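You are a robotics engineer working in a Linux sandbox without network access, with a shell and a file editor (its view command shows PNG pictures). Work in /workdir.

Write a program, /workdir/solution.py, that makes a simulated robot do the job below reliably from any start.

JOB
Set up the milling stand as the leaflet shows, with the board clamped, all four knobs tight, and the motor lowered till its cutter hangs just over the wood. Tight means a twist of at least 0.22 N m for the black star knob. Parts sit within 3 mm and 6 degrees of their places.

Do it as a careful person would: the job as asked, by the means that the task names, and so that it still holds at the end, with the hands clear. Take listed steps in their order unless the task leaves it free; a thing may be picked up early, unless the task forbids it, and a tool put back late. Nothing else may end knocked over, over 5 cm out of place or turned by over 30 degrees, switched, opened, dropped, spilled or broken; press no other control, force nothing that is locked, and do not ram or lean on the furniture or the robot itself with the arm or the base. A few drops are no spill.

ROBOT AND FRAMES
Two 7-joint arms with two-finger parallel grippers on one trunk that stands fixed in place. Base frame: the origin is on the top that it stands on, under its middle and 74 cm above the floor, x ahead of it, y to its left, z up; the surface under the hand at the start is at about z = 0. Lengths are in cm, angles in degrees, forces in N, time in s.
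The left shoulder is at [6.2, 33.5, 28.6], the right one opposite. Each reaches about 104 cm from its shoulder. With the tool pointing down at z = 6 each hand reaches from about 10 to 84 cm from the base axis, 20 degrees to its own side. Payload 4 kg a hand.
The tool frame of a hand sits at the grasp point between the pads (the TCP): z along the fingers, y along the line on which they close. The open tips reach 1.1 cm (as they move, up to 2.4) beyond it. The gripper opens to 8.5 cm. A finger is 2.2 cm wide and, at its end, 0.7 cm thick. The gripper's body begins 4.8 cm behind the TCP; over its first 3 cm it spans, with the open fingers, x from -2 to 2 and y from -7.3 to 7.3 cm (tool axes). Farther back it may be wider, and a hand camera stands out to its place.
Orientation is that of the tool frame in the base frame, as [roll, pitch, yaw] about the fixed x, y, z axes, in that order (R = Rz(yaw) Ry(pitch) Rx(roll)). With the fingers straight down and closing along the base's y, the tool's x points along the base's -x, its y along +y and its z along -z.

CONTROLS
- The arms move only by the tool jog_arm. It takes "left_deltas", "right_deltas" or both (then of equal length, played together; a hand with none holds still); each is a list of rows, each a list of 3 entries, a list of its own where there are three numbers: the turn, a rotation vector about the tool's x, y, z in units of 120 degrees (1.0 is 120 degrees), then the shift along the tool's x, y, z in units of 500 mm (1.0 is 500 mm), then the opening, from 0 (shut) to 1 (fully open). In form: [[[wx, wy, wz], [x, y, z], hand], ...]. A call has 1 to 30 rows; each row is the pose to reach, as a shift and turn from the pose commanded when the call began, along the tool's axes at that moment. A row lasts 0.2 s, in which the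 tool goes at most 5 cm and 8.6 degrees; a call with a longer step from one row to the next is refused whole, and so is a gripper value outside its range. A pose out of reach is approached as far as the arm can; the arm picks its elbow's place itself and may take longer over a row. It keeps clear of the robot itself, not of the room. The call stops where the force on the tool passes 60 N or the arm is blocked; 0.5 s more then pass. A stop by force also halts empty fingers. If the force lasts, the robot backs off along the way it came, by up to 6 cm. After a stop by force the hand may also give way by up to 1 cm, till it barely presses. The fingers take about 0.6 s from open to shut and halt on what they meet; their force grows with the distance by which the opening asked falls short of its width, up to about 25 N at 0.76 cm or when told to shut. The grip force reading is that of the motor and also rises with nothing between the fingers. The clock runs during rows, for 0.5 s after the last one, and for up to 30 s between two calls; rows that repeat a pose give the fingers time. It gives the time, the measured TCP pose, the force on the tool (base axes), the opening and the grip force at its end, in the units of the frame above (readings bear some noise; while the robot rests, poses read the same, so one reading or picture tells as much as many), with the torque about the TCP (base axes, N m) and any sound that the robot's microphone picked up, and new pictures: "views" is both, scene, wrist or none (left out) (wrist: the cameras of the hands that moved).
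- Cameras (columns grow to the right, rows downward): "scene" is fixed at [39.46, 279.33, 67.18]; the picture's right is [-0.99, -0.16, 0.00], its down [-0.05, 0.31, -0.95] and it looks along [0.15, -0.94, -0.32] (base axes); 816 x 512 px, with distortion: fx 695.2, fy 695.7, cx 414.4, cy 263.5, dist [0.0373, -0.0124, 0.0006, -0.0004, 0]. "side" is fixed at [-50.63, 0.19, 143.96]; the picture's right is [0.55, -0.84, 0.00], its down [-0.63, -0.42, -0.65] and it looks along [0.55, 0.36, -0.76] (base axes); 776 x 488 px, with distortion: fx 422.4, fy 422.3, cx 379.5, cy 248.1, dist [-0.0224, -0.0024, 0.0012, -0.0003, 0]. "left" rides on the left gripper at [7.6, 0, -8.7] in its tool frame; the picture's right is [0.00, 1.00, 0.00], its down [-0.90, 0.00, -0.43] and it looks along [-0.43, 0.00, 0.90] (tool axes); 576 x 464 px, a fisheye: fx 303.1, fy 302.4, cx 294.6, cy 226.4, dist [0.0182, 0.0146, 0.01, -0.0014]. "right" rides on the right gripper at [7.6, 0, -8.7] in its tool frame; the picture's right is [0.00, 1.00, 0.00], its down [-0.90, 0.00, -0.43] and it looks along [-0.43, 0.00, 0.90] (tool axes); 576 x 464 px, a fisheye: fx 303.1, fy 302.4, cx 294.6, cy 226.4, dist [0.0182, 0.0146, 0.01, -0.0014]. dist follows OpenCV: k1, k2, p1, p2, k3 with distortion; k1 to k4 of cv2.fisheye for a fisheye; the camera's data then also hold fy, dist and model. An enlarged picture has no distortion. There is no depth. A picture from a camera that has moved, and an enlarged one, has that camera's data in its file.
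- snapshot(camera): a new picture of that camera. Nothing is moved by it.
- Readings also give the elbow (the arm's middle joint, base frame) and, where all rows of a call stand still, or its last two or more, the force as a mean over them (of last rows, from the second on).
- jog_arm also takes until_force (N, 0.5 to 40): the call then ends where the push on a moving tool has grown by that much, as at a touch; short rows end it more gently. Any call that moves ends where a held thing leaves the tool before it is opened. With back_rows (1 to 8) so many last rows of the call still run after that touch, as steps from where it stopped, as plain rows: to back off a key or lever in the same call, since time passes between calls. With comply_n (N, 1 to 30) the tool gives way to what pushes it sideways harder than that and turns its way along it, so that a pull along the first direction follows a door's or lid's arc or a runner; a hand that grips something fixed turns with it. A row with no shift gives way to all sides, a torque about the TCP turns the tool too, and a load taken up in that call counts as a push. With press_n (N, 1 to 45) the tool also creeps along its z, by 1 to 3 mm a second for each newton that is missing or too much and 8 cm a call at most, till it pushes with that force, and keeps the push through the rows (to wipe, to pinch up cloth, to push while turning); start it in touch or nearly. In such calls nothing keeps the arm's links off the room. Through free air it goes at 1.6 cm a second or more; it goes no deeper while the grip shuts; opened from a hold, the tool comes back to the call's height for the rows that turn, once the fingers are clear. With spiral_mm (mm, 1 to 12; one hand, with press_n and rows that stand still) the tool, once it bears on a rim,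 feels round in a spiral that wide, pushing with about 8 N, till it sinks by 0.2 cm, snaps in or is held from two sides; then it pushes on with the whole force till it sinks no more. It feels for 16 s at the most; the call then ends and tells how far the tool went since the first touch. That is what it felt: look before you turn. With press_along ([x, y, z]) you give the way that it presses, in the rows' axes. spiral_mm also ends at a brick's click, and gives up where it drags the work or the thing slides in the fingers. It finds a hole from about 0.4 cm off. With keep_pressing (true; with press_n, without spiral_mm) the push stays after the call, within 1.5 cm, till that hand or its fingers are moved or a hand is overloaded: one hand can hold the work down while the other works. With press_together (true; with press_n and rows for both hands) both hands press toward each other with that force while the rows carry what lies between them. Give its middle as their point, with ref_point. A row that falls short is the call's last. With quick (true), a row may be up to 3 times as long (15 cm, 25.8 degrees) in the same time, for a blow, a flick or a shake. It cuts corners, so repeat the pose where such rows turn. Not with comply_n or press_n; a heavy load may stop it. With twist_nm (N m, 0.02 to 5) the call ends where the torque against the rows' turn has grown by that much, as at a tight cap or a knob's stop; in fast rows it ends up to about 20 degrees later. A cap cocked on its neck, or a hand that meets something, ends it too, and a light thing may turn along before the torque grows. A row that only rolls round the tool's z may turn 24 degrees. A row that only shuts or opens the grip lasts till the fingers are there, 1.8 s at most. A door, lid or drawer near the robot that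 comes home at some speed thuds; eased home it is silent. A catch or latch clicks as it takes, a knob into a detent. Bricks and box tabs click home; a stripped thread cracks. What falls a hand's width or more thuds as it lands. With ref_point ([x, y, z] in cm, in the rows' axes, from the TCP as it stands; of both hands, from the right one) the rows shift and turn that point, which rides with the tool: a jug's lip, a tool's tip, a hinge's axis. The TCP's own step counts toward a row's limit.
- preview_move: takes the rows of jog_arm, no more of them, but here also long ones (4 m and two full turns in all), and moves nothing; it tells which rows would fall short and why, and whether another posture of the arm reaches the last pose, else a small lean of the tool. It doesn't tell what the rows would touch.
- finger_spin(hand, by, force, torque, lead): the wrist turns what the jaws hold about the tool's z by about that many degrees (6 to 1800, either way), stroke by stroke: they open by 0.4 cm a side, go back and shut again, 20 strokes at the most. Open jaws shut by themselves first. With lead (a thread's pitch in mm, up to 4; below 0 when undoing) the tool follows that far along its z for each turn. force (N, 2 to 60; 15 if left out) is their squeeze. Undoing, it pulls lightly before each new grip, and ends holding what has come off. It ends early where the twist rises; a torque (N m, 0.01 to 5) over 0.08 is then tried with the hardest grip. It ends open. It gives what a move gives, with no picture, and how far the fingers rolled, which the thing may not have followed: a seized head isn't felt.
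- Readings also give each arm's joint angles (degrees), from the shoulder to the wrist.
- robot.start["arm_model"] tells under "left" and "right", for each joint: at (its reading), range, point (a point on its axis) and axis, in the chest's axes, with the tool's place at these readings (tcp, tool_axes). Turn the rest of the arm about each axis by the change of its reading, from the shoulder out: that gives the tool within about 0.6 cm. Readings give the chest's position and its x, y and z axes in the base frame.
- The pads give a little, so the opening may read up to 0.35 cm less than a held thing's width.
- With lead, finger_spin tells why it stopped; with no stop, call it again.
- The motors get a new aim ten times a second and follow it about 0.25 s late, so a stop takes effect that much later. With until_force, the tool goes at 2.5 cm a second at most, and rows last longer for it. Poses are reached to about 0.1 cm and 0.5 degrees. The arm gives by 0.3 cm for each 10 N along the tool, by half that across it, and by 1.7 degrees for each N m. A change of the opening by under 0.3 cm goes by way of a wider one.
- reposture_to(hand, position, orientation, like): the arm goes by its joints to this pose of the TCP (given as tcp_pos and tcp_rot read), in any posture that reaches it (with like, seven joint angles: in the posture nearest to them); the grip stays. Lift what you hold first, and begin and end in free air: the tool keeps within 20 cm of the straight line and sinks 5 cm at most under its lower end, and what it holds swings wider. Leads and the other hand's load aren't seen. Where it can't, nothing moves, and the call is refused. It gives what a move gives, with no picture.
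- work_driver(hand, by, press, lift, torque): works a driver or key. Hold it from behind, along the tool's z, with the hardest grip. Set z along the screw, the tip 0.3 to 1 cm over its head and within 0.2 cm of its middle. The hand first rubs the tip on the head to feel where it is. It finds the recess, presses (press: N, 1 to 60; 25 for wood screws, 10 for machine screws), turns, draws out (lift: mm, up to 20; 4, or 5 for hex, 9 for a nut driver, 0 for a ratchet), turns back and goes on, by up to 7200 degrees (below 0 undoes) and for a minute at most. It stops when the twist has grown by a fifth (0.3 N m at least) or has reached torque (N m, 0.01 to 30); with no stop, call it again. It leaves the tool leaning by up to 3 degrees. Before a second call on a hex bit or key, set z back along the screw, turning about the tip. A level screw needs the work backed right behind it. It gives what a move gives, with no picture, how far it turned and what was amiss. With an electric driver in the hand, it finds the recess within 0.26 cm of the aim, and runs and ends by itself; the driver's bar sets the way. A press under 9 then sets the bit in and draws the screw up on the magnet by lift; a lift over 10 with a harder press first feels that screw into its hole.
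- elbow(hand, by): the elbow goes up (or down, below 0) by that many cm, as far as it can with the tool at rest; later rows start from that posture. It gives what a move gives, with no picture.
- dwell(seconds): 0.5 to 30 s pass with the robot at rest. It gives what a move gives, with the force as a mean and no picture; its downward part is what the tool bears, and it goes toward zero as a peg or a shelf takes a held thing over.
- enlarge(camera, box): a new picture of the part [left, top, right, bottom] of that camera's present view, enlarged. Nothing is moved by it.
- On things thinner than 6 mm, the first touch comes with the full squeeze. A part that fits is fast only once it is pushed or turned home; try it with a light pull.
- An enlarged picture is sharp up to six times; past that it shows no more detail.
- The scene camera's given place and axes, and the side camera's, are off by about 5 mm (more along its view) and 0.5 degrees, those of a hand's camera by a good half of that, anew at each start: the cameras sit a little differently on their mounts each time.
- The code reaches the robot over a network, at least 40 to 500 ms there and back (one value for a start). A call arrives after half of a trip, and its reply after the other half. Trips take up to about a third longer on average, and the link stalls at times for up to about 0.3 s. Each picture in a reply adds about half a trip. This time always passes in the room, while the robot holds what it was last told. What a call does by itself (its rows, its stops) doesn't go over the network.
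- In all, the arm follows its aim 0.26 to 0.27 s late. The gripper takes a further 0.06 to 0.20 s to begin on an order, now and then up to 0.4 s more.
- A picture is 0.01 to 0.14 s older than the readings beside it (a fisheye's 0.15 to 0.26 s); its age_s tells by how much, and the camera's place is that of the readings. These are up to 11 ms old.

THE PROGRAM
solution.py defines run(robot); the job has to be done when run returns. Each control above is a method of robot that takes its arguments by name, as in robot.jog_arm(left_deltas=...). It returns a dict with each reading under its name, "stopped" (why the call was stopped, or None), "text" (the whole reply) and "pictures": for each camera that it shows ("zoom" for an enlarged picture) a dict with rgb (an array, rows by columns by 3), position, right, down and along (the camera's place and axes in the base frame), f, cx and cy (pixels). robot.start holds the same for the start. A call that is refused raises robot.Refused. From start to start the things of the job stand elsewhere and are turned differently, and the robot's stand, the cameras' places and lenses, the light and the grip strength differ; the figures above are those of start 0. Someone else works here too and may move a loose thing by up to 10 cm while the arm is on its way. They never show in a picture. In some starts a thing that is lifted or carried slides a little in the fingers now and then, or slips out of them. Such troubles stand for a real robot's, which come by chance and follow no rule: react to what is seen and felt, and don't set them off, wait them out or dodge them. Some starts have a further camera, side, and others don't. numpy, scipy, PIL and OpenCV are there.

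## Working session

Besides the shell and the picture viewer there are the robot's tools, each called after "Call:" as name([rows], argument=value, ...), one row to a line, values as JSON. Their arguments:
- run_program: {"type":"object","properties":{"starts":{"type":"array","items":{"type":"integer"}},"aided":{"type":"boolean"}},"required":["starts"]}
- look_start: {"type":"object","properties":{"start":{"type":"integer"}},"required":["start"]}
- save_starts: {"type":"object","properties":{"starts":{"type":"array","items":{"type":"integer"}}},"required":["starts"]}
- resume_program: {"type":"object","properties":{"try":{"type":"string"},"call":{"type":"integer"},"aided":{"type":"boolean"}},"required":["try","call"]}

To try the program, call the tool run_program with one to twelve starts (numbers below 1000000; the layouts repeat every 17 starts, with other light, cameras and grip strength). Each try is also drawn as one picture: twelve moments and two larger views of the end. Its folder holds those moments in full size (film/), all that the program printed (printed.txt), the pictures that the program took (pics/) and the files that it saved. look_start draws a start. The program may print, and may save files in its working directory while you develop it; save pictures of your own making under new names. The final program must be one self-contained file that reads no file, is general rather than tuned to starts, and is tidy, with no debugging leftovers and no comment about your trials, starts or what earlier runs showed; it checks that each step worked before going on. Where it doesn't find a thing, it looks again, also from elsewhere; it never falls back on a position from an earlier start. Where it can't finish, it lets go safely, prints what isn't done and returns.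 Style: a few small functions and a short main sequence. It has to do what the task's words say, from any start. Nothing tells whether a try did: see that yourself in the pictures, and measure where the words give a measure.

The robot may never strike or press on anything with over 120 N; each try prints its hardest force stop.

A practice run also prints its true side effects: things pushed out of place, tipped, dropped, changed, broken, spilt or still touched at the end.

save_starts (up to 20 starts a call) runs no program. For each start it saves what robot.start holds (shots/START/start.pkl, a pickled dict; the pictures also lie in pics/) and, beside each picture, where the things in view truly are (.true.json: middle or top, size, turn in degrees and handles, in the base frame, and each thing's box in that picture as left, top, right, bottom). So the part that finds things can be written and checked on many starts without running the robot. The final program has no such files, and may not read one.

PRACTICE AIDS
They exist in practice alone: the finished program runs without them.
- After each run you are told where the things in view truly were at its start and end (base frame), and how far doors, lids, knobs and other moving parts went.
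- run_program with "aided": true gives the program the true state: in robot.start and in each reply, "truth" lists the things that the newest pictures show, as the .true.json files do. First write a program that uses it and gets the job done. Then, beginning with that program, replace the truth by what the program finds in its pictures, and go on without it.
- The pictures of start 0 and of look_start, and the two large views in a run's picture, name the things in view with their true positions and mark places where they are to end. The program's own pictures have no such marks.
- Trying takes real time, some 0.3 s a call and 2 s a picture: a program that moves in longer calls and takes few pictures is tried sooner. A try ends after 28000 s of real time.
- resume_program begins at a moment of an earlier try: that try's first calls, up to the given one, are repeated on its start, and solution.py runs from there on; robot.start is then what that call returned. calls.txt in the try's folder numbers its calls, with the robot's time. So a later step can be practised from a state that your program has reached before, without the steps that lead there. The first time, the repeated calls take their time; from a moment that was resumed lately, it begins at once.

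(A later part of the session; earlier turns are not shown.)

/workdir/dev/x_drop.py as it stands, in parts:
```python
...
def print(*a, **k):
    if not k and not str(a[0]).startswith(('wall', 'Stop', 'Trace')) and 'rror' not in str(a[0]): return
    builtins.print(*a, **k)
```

Call:
run_program(starts=[4000,4001,4002,4003,4004,4005,4006,4007,4008,4009,4010,4011], aided=false)

```text
start 4000: the program ran to its end; ended at 1493 s after 388 calls; force stops 0; side effects: none; picture: runs/024_start4000/film.png
truly, at the start (base frame, cm): orange stop peg middle [43.5, 45.9, 3.1], turned -92.0 degrees; orange stop peg middle [48.1, 45.8, 3.1], turned -92.0 degrees; orange stop peg middle [43.6, 50.5, 3.1], turned -92.0 degrees; orange stop peg middle [48.2, 50.4, 3.1], turned -92.0 degrees; pale packing board middle [34.3, 56.5, 0.9], turned -95.0 degrees; dark hardwood board middle [18.2, 53.9, 1.0], turned -114.0 degrees; black heel post middle [43.8, 55.1, 4.1], turned -92.0 degrees; blue strap clamp middle [46.0, 61.5, 0.6], turned -3.0 degrees; red depth sleeve middle [17.7, -10.5, 3.9], turned -126.0 degrees; black heel post middle [48.4, 55.0, 4.1], turned -92.0 degrees; blue strap clamp middle [56.2, 64.8, 0.6], turned 13.0 degrees; red depth sleeve middle [25.0, -20.6, 3.9], turned -76.0 degrees; motor bridge middle [38.2, -17.0, 0.8], turned -90.0 degrees; milling motor middle [47.9, -10.0, 9.4], turned -85.0 degrees; black star knob middle [16.0, 1.4, 1.2], turned 86.0 degrees; black star knob middle [25.1, -11.6, 1.2], turned 74.0 degrees
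truly, at the end (base frame, cm): orange stop peg middle [26.8, 25.0, 2.7], turned -117.0 degrees; orange stop peg middle [26.7, 15.0, 2.7], turned -150.0 degrees; orange stop peg middle [34.2, 25.0, 2.7], turned -151.0 degrees; orange stop peg middle [34.2, 15.0, 2.7], turned -158.0 degrees; pale packing board middle [30.5, 19.9, 2.9], turned 90.0 degrees; dark hardwood board middle [30.5, 20.0, 4.8], turned -90.0 degrees; black heel post middle [30.5, 4.2, 3.7], turned 171.0 degrees; blue strap clamp middle [30.4, 6.8, 6.4], turned -90.0 degrees; red depth sleeve middle [21.3, 27.7, 5.9], turned -65.0 degrees; black heel post middle [30.5, 35.8, 3.7], turned -61.0 degrees; blue strap clamp middle [30.5, 33.3, 6.4], turned 90.0 degrees; red depth sleeve middle [39.7, 12.3, 5.9], turned -39.0 degrees; motor bridge middle [30.5, 20.0, 10.6], turned -40.0 degrees; milling motor middle [30.5, 20.1, 14.0], turned -51.0 degrees; black star knob middle [21.3, 27.7, 12.7], turned 120.0 degrees; black star knob middle [39.7, 12.3, 12.7], turned 23.0 degrees
packing board: the fingers met something
packing board: something is not where it was

start 4001: the program ran to its end; ended at 1564 s after 435 calls; force stops 0; side effects: none; picture: runs/024_start4001/film.png
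truly, at the start (base frame, cm): orange stop peg middle [43.5, 6.7, 3.1], turned -96.0 degrees; orange stop peg middle [48.1, 6.2, 3.1], turned -96.0 degrees; orange stop peg middle [44.0, 11.2, 3.1], turned -96.0 degrees; orange stop peg middle [48.5, 10.8, 3.1], turned -96.0 degrees; pale packing board middle [33.5, 12.9, 0.9], turned -93.0 degrees; dark hardwood board middle [13.4, 8.5, 1.0], turned -115.0 degrees; black heel post middle [44.4, 15.8, 4.1], turned -96.0 degrees; blue strap clamp middle [57.1, 11.6, 0.6], turned -22.0 degrees; red depth sleeve middle [27.1, -60.9, 3.9], turned -125.0 degrees; black heel post middle [49.0, 15.3, 4.1], turned -96.0 degrees; blue strap clamp middle [47.8, 31.2, 0.6], turned -28.0 degrees; red depth sleeve middle [31.8, -70.4, 3.9], turned -76.0 degrees; motor bridge middle [39.0, -57.7, 0.8], turned -90.0 degrees; milling motor middle [49.0, -50.7, 9.4], turned -81.0 degrees; black star knob middle [19.5, -43.0, 1.2], turned 93.0 degrees; black star knob middle [16.4, -52.3, 1.2], turned 105.0 degrees
truly, at the end (base frame, cm): orange stop peg middle [34.2, -25.0, 2.7], turned -134.0 degrees; orange stop peg middle [26.8, -15.0, 2.7], turned -141.0 degrees; orange stop peg middle [26.7, -25.0, 2.7], turned -124.0 degrees; orange stop peg middle [34.2, -15.0, 2.7], turned -106.0 degrees; pale packing board middle [30.4, -20.0, 2.9], turned -90.0 degrees; dark hardwood board middle [30.4, -20.0, 4.8], turned -90.0 degrees; black heel post middle [30.5, -35.8, 3.7], turned 174.0 degrees; blue strap clamp middle [30.4, -33.2, 6.4], turned -90.0 degrees; red depth sleeve middle [39.7, -27.7, 5.9], turned -63.0 degrees; black heel post middle [30.5, -4.2, 3.7], turned -130.0 degrees; blue strap clamp middle [30.4,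 -6.9, 6.4], turned 90.0 degrees; red depth sleeve middle [21.3, -12.3, 5.9], turned 42.0 degrees; motor bridge middle [30.5, -20.0, 10.6], turned -40.0 degrees; milling motor middle [30.5, -20.0, 14.0], turned -20.0 degrees; black star knob middle [39.7, -27.7, 12.7], turned 60.0 degrees; black star knob middle [21.3, -12.3, 12.7], turned -120.0 degrees

start 4002: the program ran to its end; ended at 1821 s after 502 calls; force stops 0; side effects: none; picture: runs/024_start4002/film.png
truly, at the start (base frame, cm): orange stop peg middle [49.8, 5.4, 3.1], turned -72.0 degrees; orange stop peg middle [54.2, 6.9, 3.1], turned -72.0 degrees; orange stop peg middle [48.4, 9.8, 3.1], turned -72.0 degrees; orange stop peg middle [52.7, 11.3, 3.1], turned -72.0 degrees; pale packing board middle [34.4, 15.1, 0.9], turned -88.0 degrees; dark hardwood board middle [17.9, 5.9, 1.0], turned -114.0 degrees; black heel post middle [46.9, 14.2, 4.1], turned -72.0 degrees; blue strap clamp middle [43.4, 22.1, 0.6], turned -4.0 degrees; red depth sleeve middle [13.2, -55.1, 3.9], turned -79.0 degrees; black heel post middle [51.3, 15.6, 4.1], turned -72.0 degrees; blue strap clamp middle [48.0, 30.1, 0.6], turned -10.0 degrees; red depth sleeve middle [15.7, -68.3, 3.9], turned -89.0 degrees; motor bridge middle [40.3, -58.5, 0.8], turned -87.0 degrees; milling motor middle [50.5, -47.8, 9.4], turned -97.0 degrees; black star knob middle [13.1, -38.7, 1.2], turned 71.0 degrees; black star knob middle [22.8, -55.2, 1.2], turned 125.0 degrees
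truly, at the end (base frame, cm): orange stop peg middle [34.3, -25.0, 2.7], turned -12.0 degrees; orange stop peg middle [26.8, -15.0, 2.7], turned -37.0 degrees; orange stop peg middle [26.8, -25.0, 2.7], turned -125.0 degrees; orange stop peg middle [34.3, -15.0, 2.7], turned -34.0 degrees; pale packing board middle [30.6, -20.1, 2.9], turned -90.0 degrees; dark hardwood board middle [30.6, -19.9, 4.8], turned -90.0 degrees; black heel post middle [30.5, -35.8, 3.7], turned -69.0 degrees; blue strap clamp middle [30.6, -33.2, 6.4], turned -90.0 degrees; red depth sleeve middle [39.7, -27.7, 5.9], turned 1.0 degrees; black heel post middle [30.5, -4.2, 3.7], turned -108.0 degrees; blue strap clamp middle [30.6, -6.7, 6.4], turned 90.0 degrees; red depth sleeve middle [21.3, -12.3, 5.9], turned 48.0 degrees; motor bridge middle [30.5, -20.0, 10.6], turned -40.0 degrees; milling motor middle [30.6, -20.0, 14.0], turned -45.0 degrees; black star knob middle [39.7, -27.7, 12.7], turned 40.0 degrees; black star knob middle [30.5, -32.2, 8.2], turned 129.0 degrees
stop peg: the hand fell short
stop peg: something is not where it was
stop peg: something is not where it was
strap clamp: the fingers missed the strap clamp
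strap clamp: something is not where it was

start 4003: the program ran to its end; ended at 1509 s after 381 calls; force stops 0; side effects: none; picture: runs/024_start4003/film.png
truly, at the start (base frame, cm): orange stop peg middle [44.4, 46.0, 3.1], turned -88.0 degrees; orange stop peg middle [48.9, 46.2, 3.1], turned -88.0 degrees; orange stop peg middle [44.2, 50.6, 3.1], turned -88.0 degrees; orange stop peg middle [48.8, 50.8, 3.1], turned -88.0 degrees; pale packing board middle [32.5, 53.0, 0.9], turned -92.0 degrees; dark hardwood board middle [12.0, 51.2, 1.0], turned -80.0 degrees; black heel post middle [44.1, 55.2, 4.1], turned -88.0 degrees; blue strap clamp middle [58.0, 56.7, 0.6], turned -7.0 degrees; red depth sleeve middle [11.1, -9.9, 3.9], turned -86.0 degrees; black heel post middle [48.7, 55.4, 4.1], turned -88.0 degrees; blue strap clamp middle [58.9, 62.1, 0.6], turned 9.0 degrees; red depth sleeve middle [15.2, -29.8, 3.9], turned -83.0 degrees; motor bridge middle [40.3, -17.0, 0.8], turned -91.0 degrees; milling motor middle [50.9, -11.5, 9.4], turned -73.0 degrees; black star knob middle [12.8, -3.8, 1.2], turned 54.0 degrees; black star knob middle [18.5, -15.6, 1.2], turned 59.0 degrees
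truly, at the end (base frame, cm): orange stop peg middle [26.8, 15.0, 2.7], turned -149.0 degrees; orange stop peg middle [34.2, 25.0, 2.7], turned -152.0 degrees; orange stop peg middle [34.2, 15.0, 2.7], turned -155.0 degrees; orange stop peg middle [26.8, 25.0, 2.7], turned -169.0 degrees; pale packing board middle [30.6, 20.1, 2.9], turned 90.0 degrees; dark hardwood board middle [30.6, 20.0, 4.8], turned -90.0 degrees; black heel post middle [30.5, 4.2, 3.7], turned -178.0 degrees; blue strap clamp middle [30.5, 6.7, 6.4], turned -90.0 degrees; red depth sleeve middle [21.3, 27.7, 5.9], turned -34.0 degrees; black heel post middle [30.5, 35.8, 3.7], turned -75.0 degrees; blue strap clamp middle [30.6, 33.3, 6.4], turned 90.0 degrees; red depth sleeve middle [39.7, 12.3, 5.9], turned -146.0 degrees; motor bridge middle [30.5, 20.0, 10.6], turned -40.0 degrees; milling motor middle [30.6, 20.0, 14.0], turned -37.0 degrees; black star knob middle [21.3, 27.7, 12.7], turned 0.0 degrees; black star knob middle [39.7, 12.3, 12.7], turned 35.0 degrees

start 4004: the program ran to its end; ended at 1599 s after 428 calls; force stops 0; side effects: none; picture: runs/024_start4004/film.png
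truly, at the start (base frame, cm): orange stop peg middle [41.7, 43.7, 3.1], turned -89.0 degrees; orange stop peg middle [46.3, 43.8, 3.1], turned -89.0 degrees; orange stop peg middle [41.6, 48.3, 3.1], turned -89.0 degrees; orange stop peg middle [46.2, 48.4, 3.1], turned -89.0 degrees; pale packing board middle [33.0, 55.3, 0.9], turned -93.0 degrees; dark hardwood board middle [15.5, 49.5, 1.0], turned -109.0 degrees; black heel post middle [41.5, 52.9, 4.1], turned -89.0 degrees; blue strap clamp middle [46.7, 61.3, 0.6], turned 28.0 degrees; red depth sleeve middle [10.3, -8.0, 3.9], turned -82.0 degrees; black heel post middle [46.1, 53.0, 4.1], turned -89.0 degrees; blue strap clamp middle [39.8, 72.5, 0.6], turned -1.0 degrees; red depth sleeve middle [15.6, -25.6, 3.9], turned -120.0 degrees; motor bridge middle [40.8, -19.9, 0.8], turned -94.0 degrees; milling motor middle [50.6, -11.1, 9.4], turned -93.0 degrees; black star knob middle [16.0, -0.6, 1.2], turned 101.0 degrees; black star knob middle [18.1, -11.4, 1.2], turned 123.0 degrees
truly, at the end (base frame, cm): orange stop peg middle [26.7, 25.0, 2.7], turned 88.0 degrees; orange stop peg middle [26.7, 15.0, 2.7], turned -151.0 degrees; orange stop peg middle [34.2, 25.0, 2.7], turned -140.0 degrees; orange stop peg middle [34.2, 15.0, 2.7], turned -164.0 degrees; pale packing board middle [30.5, 20.0, 2.9], turned 90.0 degrees; dark hardwood board middle [30.3, 19.9, 4.8], turned -90.0 degrees; black heel post middle [30.5, 35.8, 3.7], turned -70.0 degrees; blue strap clamp middle [30.4, 6.9, 6.4], turned -90.0 degrees; red depth sleeve middle [21.3, 27.8, 5.9], turned -21.0 degrees; black heel post middle [30.5, 4.2, 3.7], turned -160.0 degrees; blue strap clamp middle [30.5, 33.3, 6.4], turned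 90.0 degrees; red depth sleeve middle [39.7, 12.3, 5.9], turned 176.0 degrees; motor bridge middle [30.5, 20.0, 10.6], turned -40.0 degrees; milling motor middle [30.6, 20.0, 14.0], turned -56.0 degrees; black star knob middle [21.3, 27.7, 12.7], turned 120.0 degrees; black star knob middle [30.5, 7.8, 8.2], turned 82.0 degrees
stop peg: the stop peg slipped out of the fingers

start 4005: the program ran to its end; ended at 1500 s after 409 calls; force stops 0; side effects: none; picture: runs/024_start4005/film.png
truly, at the start (base frame, cm): orange stop peg middle [40.9, 13.2, 3.1], turned -96.0 degrees; orange stop peg middle [45.5, 12.7, 3.1], turned -96.0 degrees; orange stop peg middle [41.4, 17.8, 3.1], turned -96.0 degrees; orange stop peg middle [46.0, 17.3, 3.1], turned -96.0 degrees; pale packing board middle [33.4, 25.6, 0.9], turned -87.0 degrees; dark hardwood board middle [15.8, 13.5, 1.0], turned -114.0 degrees; black heel post middle [41.9, 22.3, 4.1], turned -96.0 degrees; blue strap clamp middle [44.3, 30.1, 0.6], turned 3.0 degrees; red depth sleeve middle [16.4, -42.3, 3.9], turned -84.0 degrees; black heel post middle [46.4, 21.9, 4.1], turned -96.0 degrees; blue strap clamp middle [39.3, 42.5, 0.6], turned 7.0 degrees; red depth sleeve middle [14.3, -52.3, 3.9], turned -103.0 degrees; motor bridge middle [38.2, -47.0, 0.8], turned -90.0 degrees; milling motor middle [48.4, -41.5, 9.4], turned -56.0 degrees; black star knob middle [20.1, -33.8, 1.2], turned 92.0 degrees; black star knob middle [24.5, -43.0, 1.2], turned 119.0 degrees
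truly, at the end (base frame, cm): orange stop peg middle [26.8, -15.0, 2.7], turned -118.0 degrees; orange stop peg middle [34.2, -15.0, 2.7], turned -114.0 degrees; orange stop peg middle [26.8, -5.0, 2.7], turned -99.0 degrees; orange stop peg middle [34.3, -5.0, 2.7], turned -106.0 degrees; pale packing board middle [30.5, -10.1, 2.9], turned -90.0 degrees; dark hardwood board middle [30.5, -9.9, 4.8], turned -90.0 degrees; black heel post middle [30.5, 5.8, 3.7], turned -139.0 degrees; blue strap clamp middle [30.5, -23.2, 6.4], turned -90.0 degrees; red depth sleeve middle [39.7, -17.7, 5.9], turned -13.0 degrees; black heel post middle [30.5, -25.8, 3.7], turned -139.0 degrees; blue strap clamp middle [30.5, 3.3, 6.4], turned 90.0 degrees; red depth sleeve middle [21.3, -2.3, 5.9], turned 32.0 degrees; motor bridge middle [30.5, -10.0, 10.6], turned -40.0 degrees; milling motor middle [30.6, -9.9, 14.0], turned 3.0 degrees; black star knob middle [39.7, -17.7, 12.7], turned -117.0 degrees; black star knob middle [21.3, -2.3, 12.7], turned 120.0 degrees

start 4006: the program ran to its end; ended at 1956 s after 515 calls; force stops 0; side effects: none; picture: runs/024_start4006/film.png
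truly, at the start (base frame, cm): orange stop peg middle [43.6, 26.3, 3.1], turned -96.0 degrees; orange stop peg middle [48.1, 25.9, 3.1], turned -96.0 degrees; orange stop peg middle [44.0, 30.9, 3.1], turned -96.0 degrees; orange stop peg middle [48.6, 30.5, 3.1], turned -96.0 degrees; pale packing board middle [34.0, 34.7, 0.9], turned -98.0 degrees; dark hardwood board middle [21.1, 34.9, 1.0], turned -71.0 degrees; black heel post middle [44.5, 35.5, 4.1], turned -96.0 degrees; blue strap clamp middle [46.3, 41.8, 0.6], turned -15.0 degrees; red depth sleeve middle [18.4, -38.2, 3.9], turned -113.0 degrees; black heel post middle [49.1, 35.0, 4.1], turned -96.0 degrees; blue strap clamp middle [33.7, 51.4, 0.6], turned 32.0 degrees; red depth sleeve middle [19.7, -44.6, 3.9], turned -56.0 degrees; motor bridge middle [38.2, -37.0, 0.8], turned -90.0 degrees; milling motor middle [47.7, -28.0, 9.4], turned -106.0 degrees; black star knob middle [17.4, -24.6, 1.2], turned 114.0 degrees; black star knob middle [25.6, -30.2, 1.2], turned 82.0 degrees
truly, at the end (base frame, cm): orange stop peg middle [34.2, 5.0, 2.7], turned -93.0 degrees; orange stop peg middle [34.3, -5.0, 2.7], turned -112.0 degrees; orange stop peg middle [26.8, 5.0, 2.7], turned 168.0 degrees; orange stop peg middle [26.8, -5.0, 2.7], turned 173.0 degrees; pale packing board middle [30.5, 0.1, 2.9], turned 90.0 degrees; dark hardwood board middle [30.6, 0.1, 4.8], turned -90.0 degrees; black heel post middle [30.5, 15.8, 3.7], turned -163.0 degrees; blue strap clamp middle [30.4, 13.2, 6.4], turned 91.0 degrees; red depth sleeve middle [39.7, -7.7, 5.9], turned -32.0 degrees; black heel post middle [30.5, -15.8, 3.7], turned -146.0 degrees; blue strap clamp middle [30.6, -13.2, 6.4], turned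 -90.0 degrees; red depth sleeve middle [21.3, 7.7, 5.9], turned 58.0 degrees; motor bridge middle [30.5, 0.0, 10.6], turned 140.0 degrees; milling motor middle [30.6, 0.1, 14.0], turned -49.0 degrees; black star knob middle [39.7, -7.7, 12.7], turned 180.0 degrees; black star knob middle [21.3, 7.7, 12.7], turned 97.0 degrees
star knob: the star knob does not sit right
star knob: the fingers met something

start 4007: the program ran to its end; ended at 1565 s after 419 calls; force stops 0; side effects: none; picture: runs/024_start4007/film.png
truly, at the start (base frame, cm): orange stop peg middle [44.7, 25.1, 3.1], turned -92.0 degrees; orange stop peg middle [49.3, 24.9, 3.1], turned -92.0 degrees; orange stop peg middle [44.8, 29.7, 3.1], turned -92.0 degrees; orange stop peg middle [49.4, 29.5, 3.1], turned -92.0 degrees; pale packing board middle [32.8, 39.0, 0.9], turned -86.0 degrees; dark hardwood board middle [16.0, 33.8, 1.0], turned -88.0 degrees; black heel post middle [44.9, 34.2, 4.1], turned -92.0 degrees; blue strap clamp middle [46.0, 41.2, 0.6], turned -3.0 degrees; red depth sleeve middle [23.2, -40.5, 3.9], turned -69.0 degrees; black heel post middle [49.5, 34.1, 4.1], turned -92.0 degrees; blue strap clamp middle [46.9, 50.9, 0.6], turned 10.0 degrees; red depth sleeve middle [21.5, -45.8, 3.9], turned -120.0 degrees; motor bridge middle [38.8, -37.8, 0.8], turned -92.0 degrees; milling motor middle [48.9, -32.6, 9.4], turned -68.0 degrees; black star knob middle [10.5, -14.0, 1.2], turned 94.0 degrees; black star knob middle [20.5, -26.4, 1.2], turned 116.0 degrees
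truly, at the end (base frame, cm): orange stop peg middle [34.2, -5.0, 2.7], turned -118.0 degrees; orange stop peg middle [34.2, 5.0, 2.7], turned -127.0 degrees; orange stop peg middle [26.7, 5.0, 2.7], turned -117.0 degrees; orange stop peg middle [26.8, -5.0, 2.7], turned -112.0 degrees; pale packing board middle [30.5, 0.0, 2.9], turned 90.0 degrees; dark hardwood board middle [30.5, 0.1, 4.8], turned -89.0 degrees; black heel post middle [30.5, 15.8, 3.7], turned -146.0 degrees; blue strap clamp middle [30.6, 13.2, 6.4], turned 90.0 degrees; red depth sleeve middle [39.7, -7.7, 5.9], turned -13.0 degrees; black heel post middle [30.5, -15.8, 3.7], turned -154.0 degrees; blue strap clamp middle [30.5, -13.1, 6.4], turned -90.0 degrees; red depth sleeve middle [21.3, 7.7, 5.9], turned 46.0 degrees; motor bridge middle [30.5, 0.0, 10.6], turned 140.0 degrees; milling motor middle [30.5, 0.1, 14.0], turned -4.0 degrees; black star knob middle [30.5, -12.2, 8.2], turned 74.0 degrees; black star knob middle [39.7, -7.7, 12.7], turned 167.0 degrees

start 4008: the program ran to its end; ended at 1471 s after 379 calls; force stops 0; side effects: none; picture: runs/024_start4008/film.png
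truly, at the start (base frame, cm): orange stop peg middle [44.5, 45.1, 3.1], turned -81.0 degrees; orange stop peg middle [49.0, 45.8, 3.1], turned -81.0 degrees; orange stop peg middle [43.8, 49.7, 3.1], turned -81.0 degrees; orange stop peg middle [48.3, 50.4, 3.1], turned -81.0 degrees; pale packing board middle [32.8, 57.4, 0.9], turned -96.0 degrees; dark hardwood board middle [14.4, 52.5, 1.0], turned -110.0 degrees; black heel post middle [43.1, 54.2, 4.1], turned -81.0 degrees; blue strap clamp middle [54.3, 61.6, 0.6], turned -17.0 degrees; red depth sleeve middle [11.8, -9.2, 3.9], turned -58.0 degrees; black heel post middle [47.6, 54.9, 4.1], turned -81.0 degrees; blue strap clamp middle [44.4, 64.5, 0.6], turned -30.0 degrees; red depth sleeve middle [27.4, -25.0, 3.9], turned -125.0 degrees; motor bridge middle [40.8, -15.4, 0.8], turned -86.0 degrees; milling motor middle [50.9, -7.3, 9.4], turned -85.0 degrees; black star knob middle [13.5, 2.1, 1.2], turned 99.0 degrees; black star knob middle [20.8, -4.3, 1.2], turned 57.0 degrees
truly, at the end (base frame, cm): orange stop peg middle [34.2, 25.0, 2.7], turned -123.0 degrees; orange stop peg middle [26.7, 25.0, 2.7], turned -20.0 degrees; orange stop peg middle [26.7, 15.0, 2.7], turned -169.0 degrees; pale packing board middle [30.6, 19.9, 2.9], turned 90.0 degrees; dark hardwood board middle [30.4, 19.9, 4.8], turned -90.0 degrees; black heel post middle [30.5, 4.2, 3.7], turned -165.0 degrees; blue strap clamp middle [30.5, 33.3, 6.4], turned 90.0 degrees; red depth sleeve middle [21.3, 27.8, 5.9], turned 8.0 degrees; black heel post middle [30.5, 35.8, 3.7], turned -64.0 degrees; blue strap clamp middle [30.4, 6.8, 6.4], turned -90.0 degrees; red depth sleeve middle [39.6, 12.3, 5.9], turned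 -86.0 degrees; motor bridge middle [30.5, 20.0, 10.6], turned -40.0 degrees; milling motor middle [30.5, 20.1, 14.0], turned -62.0 degrees; black star knob middle [39.7, 12.3, 12.7], turned 60.0 degrees; black star knob middle [30.5, 7.8, 8.2], turned 13.0 degrees; black star knob middle [21.3, 27.7, 12.7], turned 60.0 degrees
strap clamp: something is not where it was

start 4009: the program ran to its end; ended at 1748 s after 438 calls; force stops 0; side effects: none; picture: runs/024_start4009/film.png
truly, at the start (base frame, cm): orange stop peg middle [48.2, 6.0, 3.1], turned -80.0 degrees; orange stop peg middle [52.7, 6.8, 3.1], turned -80.0 degrees; orange stop peg middle [47.4, 10.5, 3.1], turned -80.0 degrees; orange stop peg middle [51.9, 11.3, 3.1], turned -80.0 degrees; pale packing board middle [34.3, 15.2, 0.9], turned -94.0 degrees; dark hardwood board middle [14.2, 2.9, 1.0], turned -90.0 degrees; black heel post middle [46.6, 15.1, 4.1], turned -80.0 degrees; blue strap clamp middle [46.0, 21.6, 0.6], turned 2.0 degrees; red depth sleeve middle [22.4, -60.9, 3.9], turned -60.0 degrees; black heel post middle [51.1, 15.9, 4.1], turned -80.0 degrees; blue strap clamp middle [38.4, 32.2, 0.6], turned 28.0 degrees; red depth sleeve middle [28.2, -72.0, 3.9], turned -115.0 degrees; motor bridge middle [38.2, -57.0, 0.8], turned -90.0 degrees; milling motor middle [47.7, -51.8, 9.4], turned -105.0 degrees; black star knob middle [13.9, -43.4, 1.2], turned 74.0 degrees; black star knob middle [17.5, -52.7, 1.2], turned 119.0 degrees
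truly, at the end (base frame, cm): orange stop peg middle [34.2, -25.0, 2.7], turned -111.0 degrees; orange stop peg middle [26.8, -15.0, 2.7], turned -140.0 degrees; orange stop peg middle [26.8, -25.0, 2.7], turned -123.0 degrees; orange stop peg middle [34.2, -15.0, 2.7], turned -104.0 degrees; pale packing board middle [30.5, -20.0, 2.9], turned -90.0 degrees; dark hardwood board middle [30.5, -19.9, 4.8], turned -90.0 degrees; black heel post middle [30.5, -35.8, 3.7], turned 170.0 degrees; blue strap clamp middle [30.6, -33.2, 6.4], turned -90.0 degrees; red depth sleeve middle [39.7, -27.7, 5.9], turned 15.0 degrees; black heel post middle [30.5, -4.2, 3.7], turned -121.0 degrees; blue strap clamp middle [30.6, -6.8, 6.4], turned 90.0 degrees; red depth sleeve middle [21.3, -12.3, 5.9], turned 5.0 degrees; motor bridge middle [30.5, -20.0, 10.6], turned -40.0 degrees; milling motor middle [30.6, -19.9, 14.0], turned -47.0 degrees; black star knob middle [39.7, -27.7, 12.7], turned 120.0 degrees; black star knob middle [21.3, -12.3, 12.7], turned -120.0 degrees

start 4010: the program ran to its end; ended at 1518 s after 418 calls; force stops 0; side effects: none; picture: runs/024_start4010/film.png
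truly, at the start (base frame, cm): orange stop peg middle [41.6, 23.4, 3.1], turned -93.0 degrees; orange stop peg middle [46.2, 23.2, 3.1], turned -93.0 degrees; orange stop peg middle [41.8, 28.0, 3.1], turned -93.0 degrees; orange stop peg middle [46.4, 27.7, 3.1], turned -93.0 degrees; pale packing board middle [34.0, 35.8, 0.9], turned -83.0 degrees; dark hardwood board middle [25.2, 39.9, 1.0], turned -90.0 degrees; black heel post middle [42.1, 32.6, 4.1], turned -93.0 degrees; blue strap clamp middle [53.3, 42.2, 0.6], turned 11.0 degrees; red depth sleeve middle [27.5, -38.9, 3.9], turned -127.0 degrees; black heel post middle [46.7, 32.3, 4.1], turned -93.0 degrees; blue strap clamp middle [41.7, 50.8, 0.6], turned -3.0 degrees; red depth sleeve middle [14.5, -36.5, 3.9], turned -73.0 degrees; motor bridge middle [41.8, -37.8, 0.8], turned -86.0 degrees; milling motor middle [52.0, -29.3, 9.4], turned -78.0 degrees; black star knob middle [13.6, -24.9, 1.2], turned 64.0 degrees; black star knob middle [21.0, -36.1, 1.2], turned 120.0 degrees
truly, at the end (base frame, cm): orange stop peg middle [34.2, 5.0, 2.7], turned -86.0 degrees; orange stop peg middle [34.2, -5.0, 2.7], turned -104.0 degrees; orange stop peg middle [26.8, 5.0, 2.7], turned -113.0 degrees; orange stop peg middle [26.8, -5.0, 2.7], turned -115.0 degrees; pale packing board middle [30.5, 0.0, 2.9], turned -90.0 degrees; dark hardwood board middle [30.5, 0.0, 4.8], turned -90.0 degrees; black heel post middle [30.5, 15.8, 3.7], turned -153.0 degrees; blue strap clamp middle [30.6, -13.2, 6.4], turned -90.0 degrees; red depth sleeve middle [21.3, 7.7, 5.9], turned -35.0 degrees; black heel post middle [30.5, -15.8, 3.7], turned -154.0 degrees; blue strap clamp middle [30.5, 13.3, 6.4],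 turned 90.0 degrees; red depth sleeve middle [39.6, -7.7, 5.9], turned 25.0 degrees; motor bridge middle [30.5, 0.0, 10.6], turned 140.0 degrees; milling motor middle [30.5, 0.1, 14.0], turned -26.0 degrees; black star knob middle [39.7, -7.7, 12.7], turned 60.0 degrees; black star knob middle [21.3, 7.7, 12.7], turned -121.0 degrees

start 4011: the program ran to its end; ended at 1578 s after 419 calls; force stops 0; side effects: none; picture: runs/024_start4011/film.png
truly, at the start (base frame, cm): orange stop peg middle [41.8, 47.0, 3.1], turned -90.0 degrees; orange stop peg middle [46.4, 47.0, 3.1], turned -90.0 degrees; orange stop peg middle [41.7, 51.6, 3.1], turned -90.0 degrees; orange stop peg middle [46.3, 51.6, 3.1], turned -90.0 degrees; pale packing board middle [34.3, 54.8, 0.9], turned -93.0 degrees; dark hardwood board middle [18.3, 57.4, 1.0], turned -129.0 degrees; black heel post middle [41.7, 56.2, 4.1], turned -90.0 degrees; blue strap clamp middle [48.9, 62.2, 0.6], turned -6.0 degrees; red depth sleeve middle [29.8, -25.0, 3.9], turned -120.0 degrees; black heel post middle [46.3, 56.2, 4.1], turned -90.0 degrees; blue strap clamp middle [50.6, 70.3, 0.6], turned -16.0 degrees; red depth sleeve middle [25.2, -31.8, 3.9], turned -96.0 degrees; motor bridge middle [39.4, -18.9, 0.8], turned -85.0 degrees; milling motor middle [50.8, -9.1, 9.4], turned -54.0 degrees; black star knob middle [18.1, -6.5, 1.2], turned 70.0 degrees; black star knob middle [11.2, 0.9, 1.2], turned 90.0 degrees
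truly, at the end (base frame, cm): orange stop peg middle [26.7, 25.0, 2.7], turned -124.0 degrees; orange stop peg middle [26.7, 15.0, 2.7], turned -163.0 degrees; orange stop peg middle [34.2, 25.0, 2.7], turned -141.0 degrees; orange stop peg middle [34.2, 15.0, 2.7], turned -156.0 degrees; pale packing board middle [30.4, 20.0, 2.9], turned 90.0 degrees; dark hardwood board middle [30.4, 20.0, 4.8], turned -90.0 degrees; black heel post middle [30.5, 4.2, 3.7], turned -173.0 degrees; blue strap clamp middle [30.4, 33.2, 6.4], turned 91.0 degrees; red depth sleeve middle [21.3, 27.7, 5.9], turned -170.0 degrees; black heel post middle [30.5, 35.8, 3.7], turned -69.0 degrees; blue strap clamp middle [30.5, 6.8, 6.4], turned -90.0 degrees; red depth sleeve middle [39.7, 12.3, 5.9], turned -46.0 degrees; motor bridge middle [30.5, 20.0, 10.6], turned -40.0 degrees; milling motor middle [30.5, 20.0, 14.0], turned -15.0 degrees; black star knob middle [30.5, 32.2, 8.2], turned 72.0 degrees; black star knob middle [39.7, 12.3, 12.7], turned 60.0 degrees
star knob: the fingers missed the star knob
star knob: something is not where it was
```

View /workdir/runs/024_start4008/film.png

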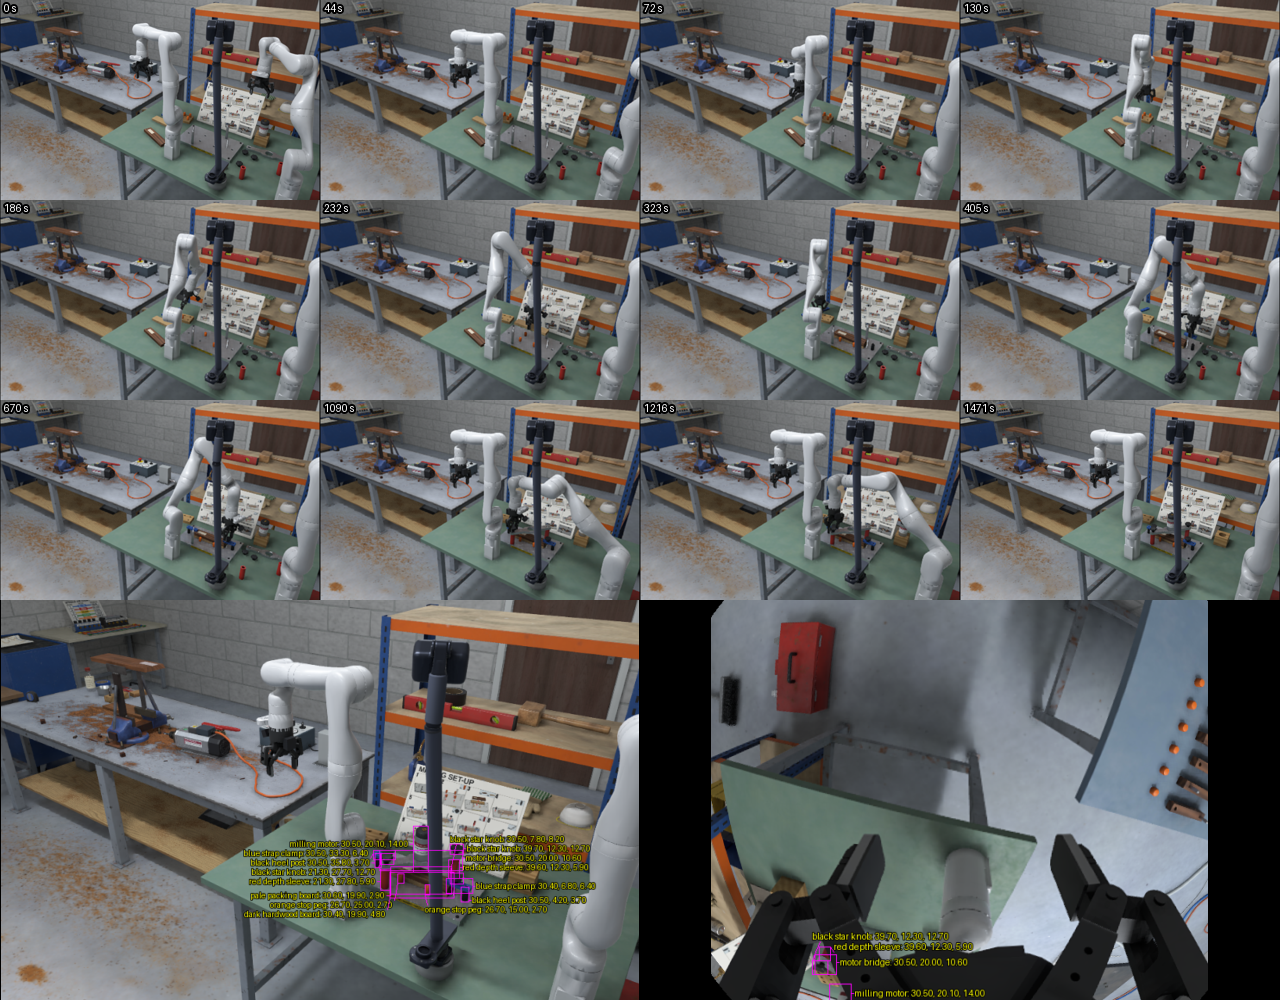

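View /workdir/runs/024_start4006/film.png

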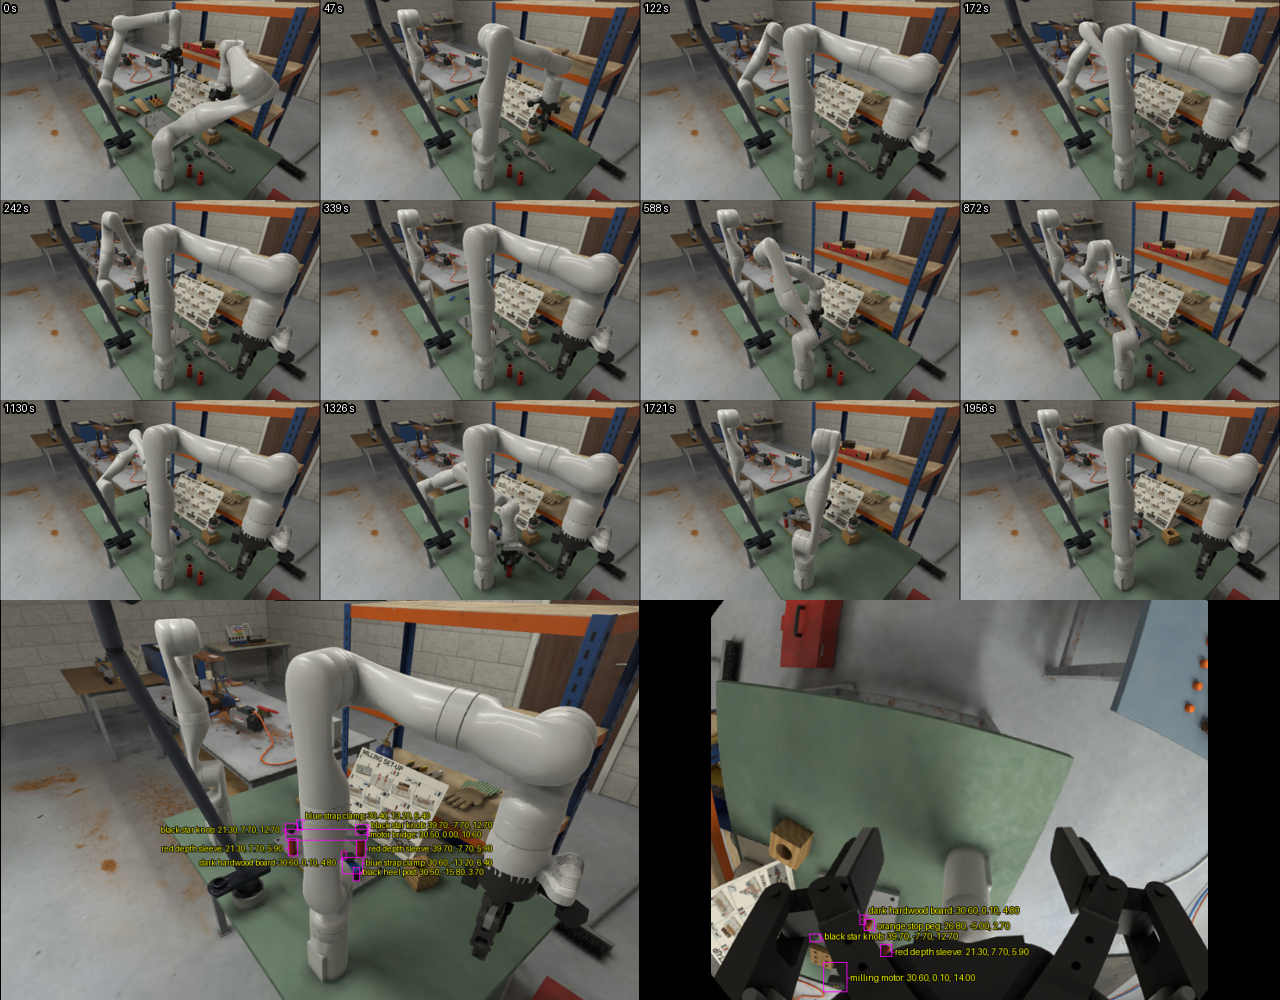

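```bash
cd /workdir/runs; ls 024_start4008 024_start4008/film; ls 024_start4008/pics | tail -6; for s in 024_start40*; do echo $s $(grep -c finger_spin $s/calls.txt) spins; done; grep -n finger_spin 024_start4006/calls.txt
```

```text
024_start4008:
calls.txt
film
film.png
pics
printed.txt
solution.py

024_start4008/film:
00_0s.png
01_44s.png
02_72s.png
03_130s.png
04_186s.png
05_232s.png
06_323s.png
07_405s.png
08_670s.png
09_1090s.png
10_1216s.png
11_1471s.png
415_zoom.json
415_zoom.png
424_zoom.json
424_zoom.png
429_zoom.json
429_zoom.png
024_start4000 12 spins
024_start4001 12 spins
024_start4002 12 spins
024_start4003 12 spins
024_start4004 12 spins
024_start4005 12 spins
024_start4006 13 spins
024_start4007 12 spins
024_start4008 12 spins
024_start4009 12 spins
024_start4010 12 spins
024_start4011 12 spins
230:230 587.6 s finger_spin
232:232 649.2 s finger_spin
234:234 704.6 s finger_spin
254:254 773.9 s finger_spin
363:363 1130.2 s finger_spin
365:365 1191.5 s finger_spin
367:367 1246.8 s finger_spin
448:448 1512.4 s finger_spin
450:450 1573.7 s finger_spin
452:452 1628.6 s finger_spin
490:490 1789.6 s finger_spin
492:492 1852.1 s finger_spin
494:494 1907.1 s finger_spin
```

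```bash
cd /workdir/runs; python3 - <<'E'
import glob, cv2, numpy as np
ims=[]
for d in sorted(glob.glob('024_start40*')):
    f=sorted(glob.glob(d+'/pics/*_zoom.png'), key=lambda s:int(s.split('/')[-1].split('_')[0]))[-1]
    im=cv2.resize(cv2.imread(f),(480,480)); cv2.putText(im,d[-4:],(5,22),0,.8,(0,255,255),2); ims.append(im)
cv2.imwrite('/workdir/dev/m_end.png', np.vstack([np.hstack(ims[i:i+4]) for i in (0,4,8)]))
fs=sorted(glob.glob('024_start4008/pics/*_zoom.png'), key=lambda s:int(s.split('/')[-1].split('_')[0]))
print([f.split('/')[-1][:3] for f in fs])
ims=[]
for f in fs[23:35]:
    im=cv2.resize(cv2.imread(f),(400,400)); cv2.putText(im,f.split('/')[-1][:3],(5,22),0,.8,(0,255,255),2); ims.append(im)
cv2.imwrite('/workdir/dev/m_4008.png', np.vstack([np.hstack(ims[i:i+4]) for i in (0,4,8)]))
E
```

```text
['001', '002', '006', '009', '012', '015', '017', '020', '028', '031', '034', '036', '039', '042', '045', '056', '062', '067', '078', '084', '086', '096', '102', '105', '115', '121', '123', '135', '140', '143', '146', '156', '162', '164', '166', '177', '183', '187', '197', '204', '206', '208', '211', '213', '217', '220', '222', '233', '238', '243', '253', '260', '262', '271', '286', '296', '313', '322', '327', '331', '340', '345', '350', '361', '366', '369', '378', '393', '402', '415', '424', '429']
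```

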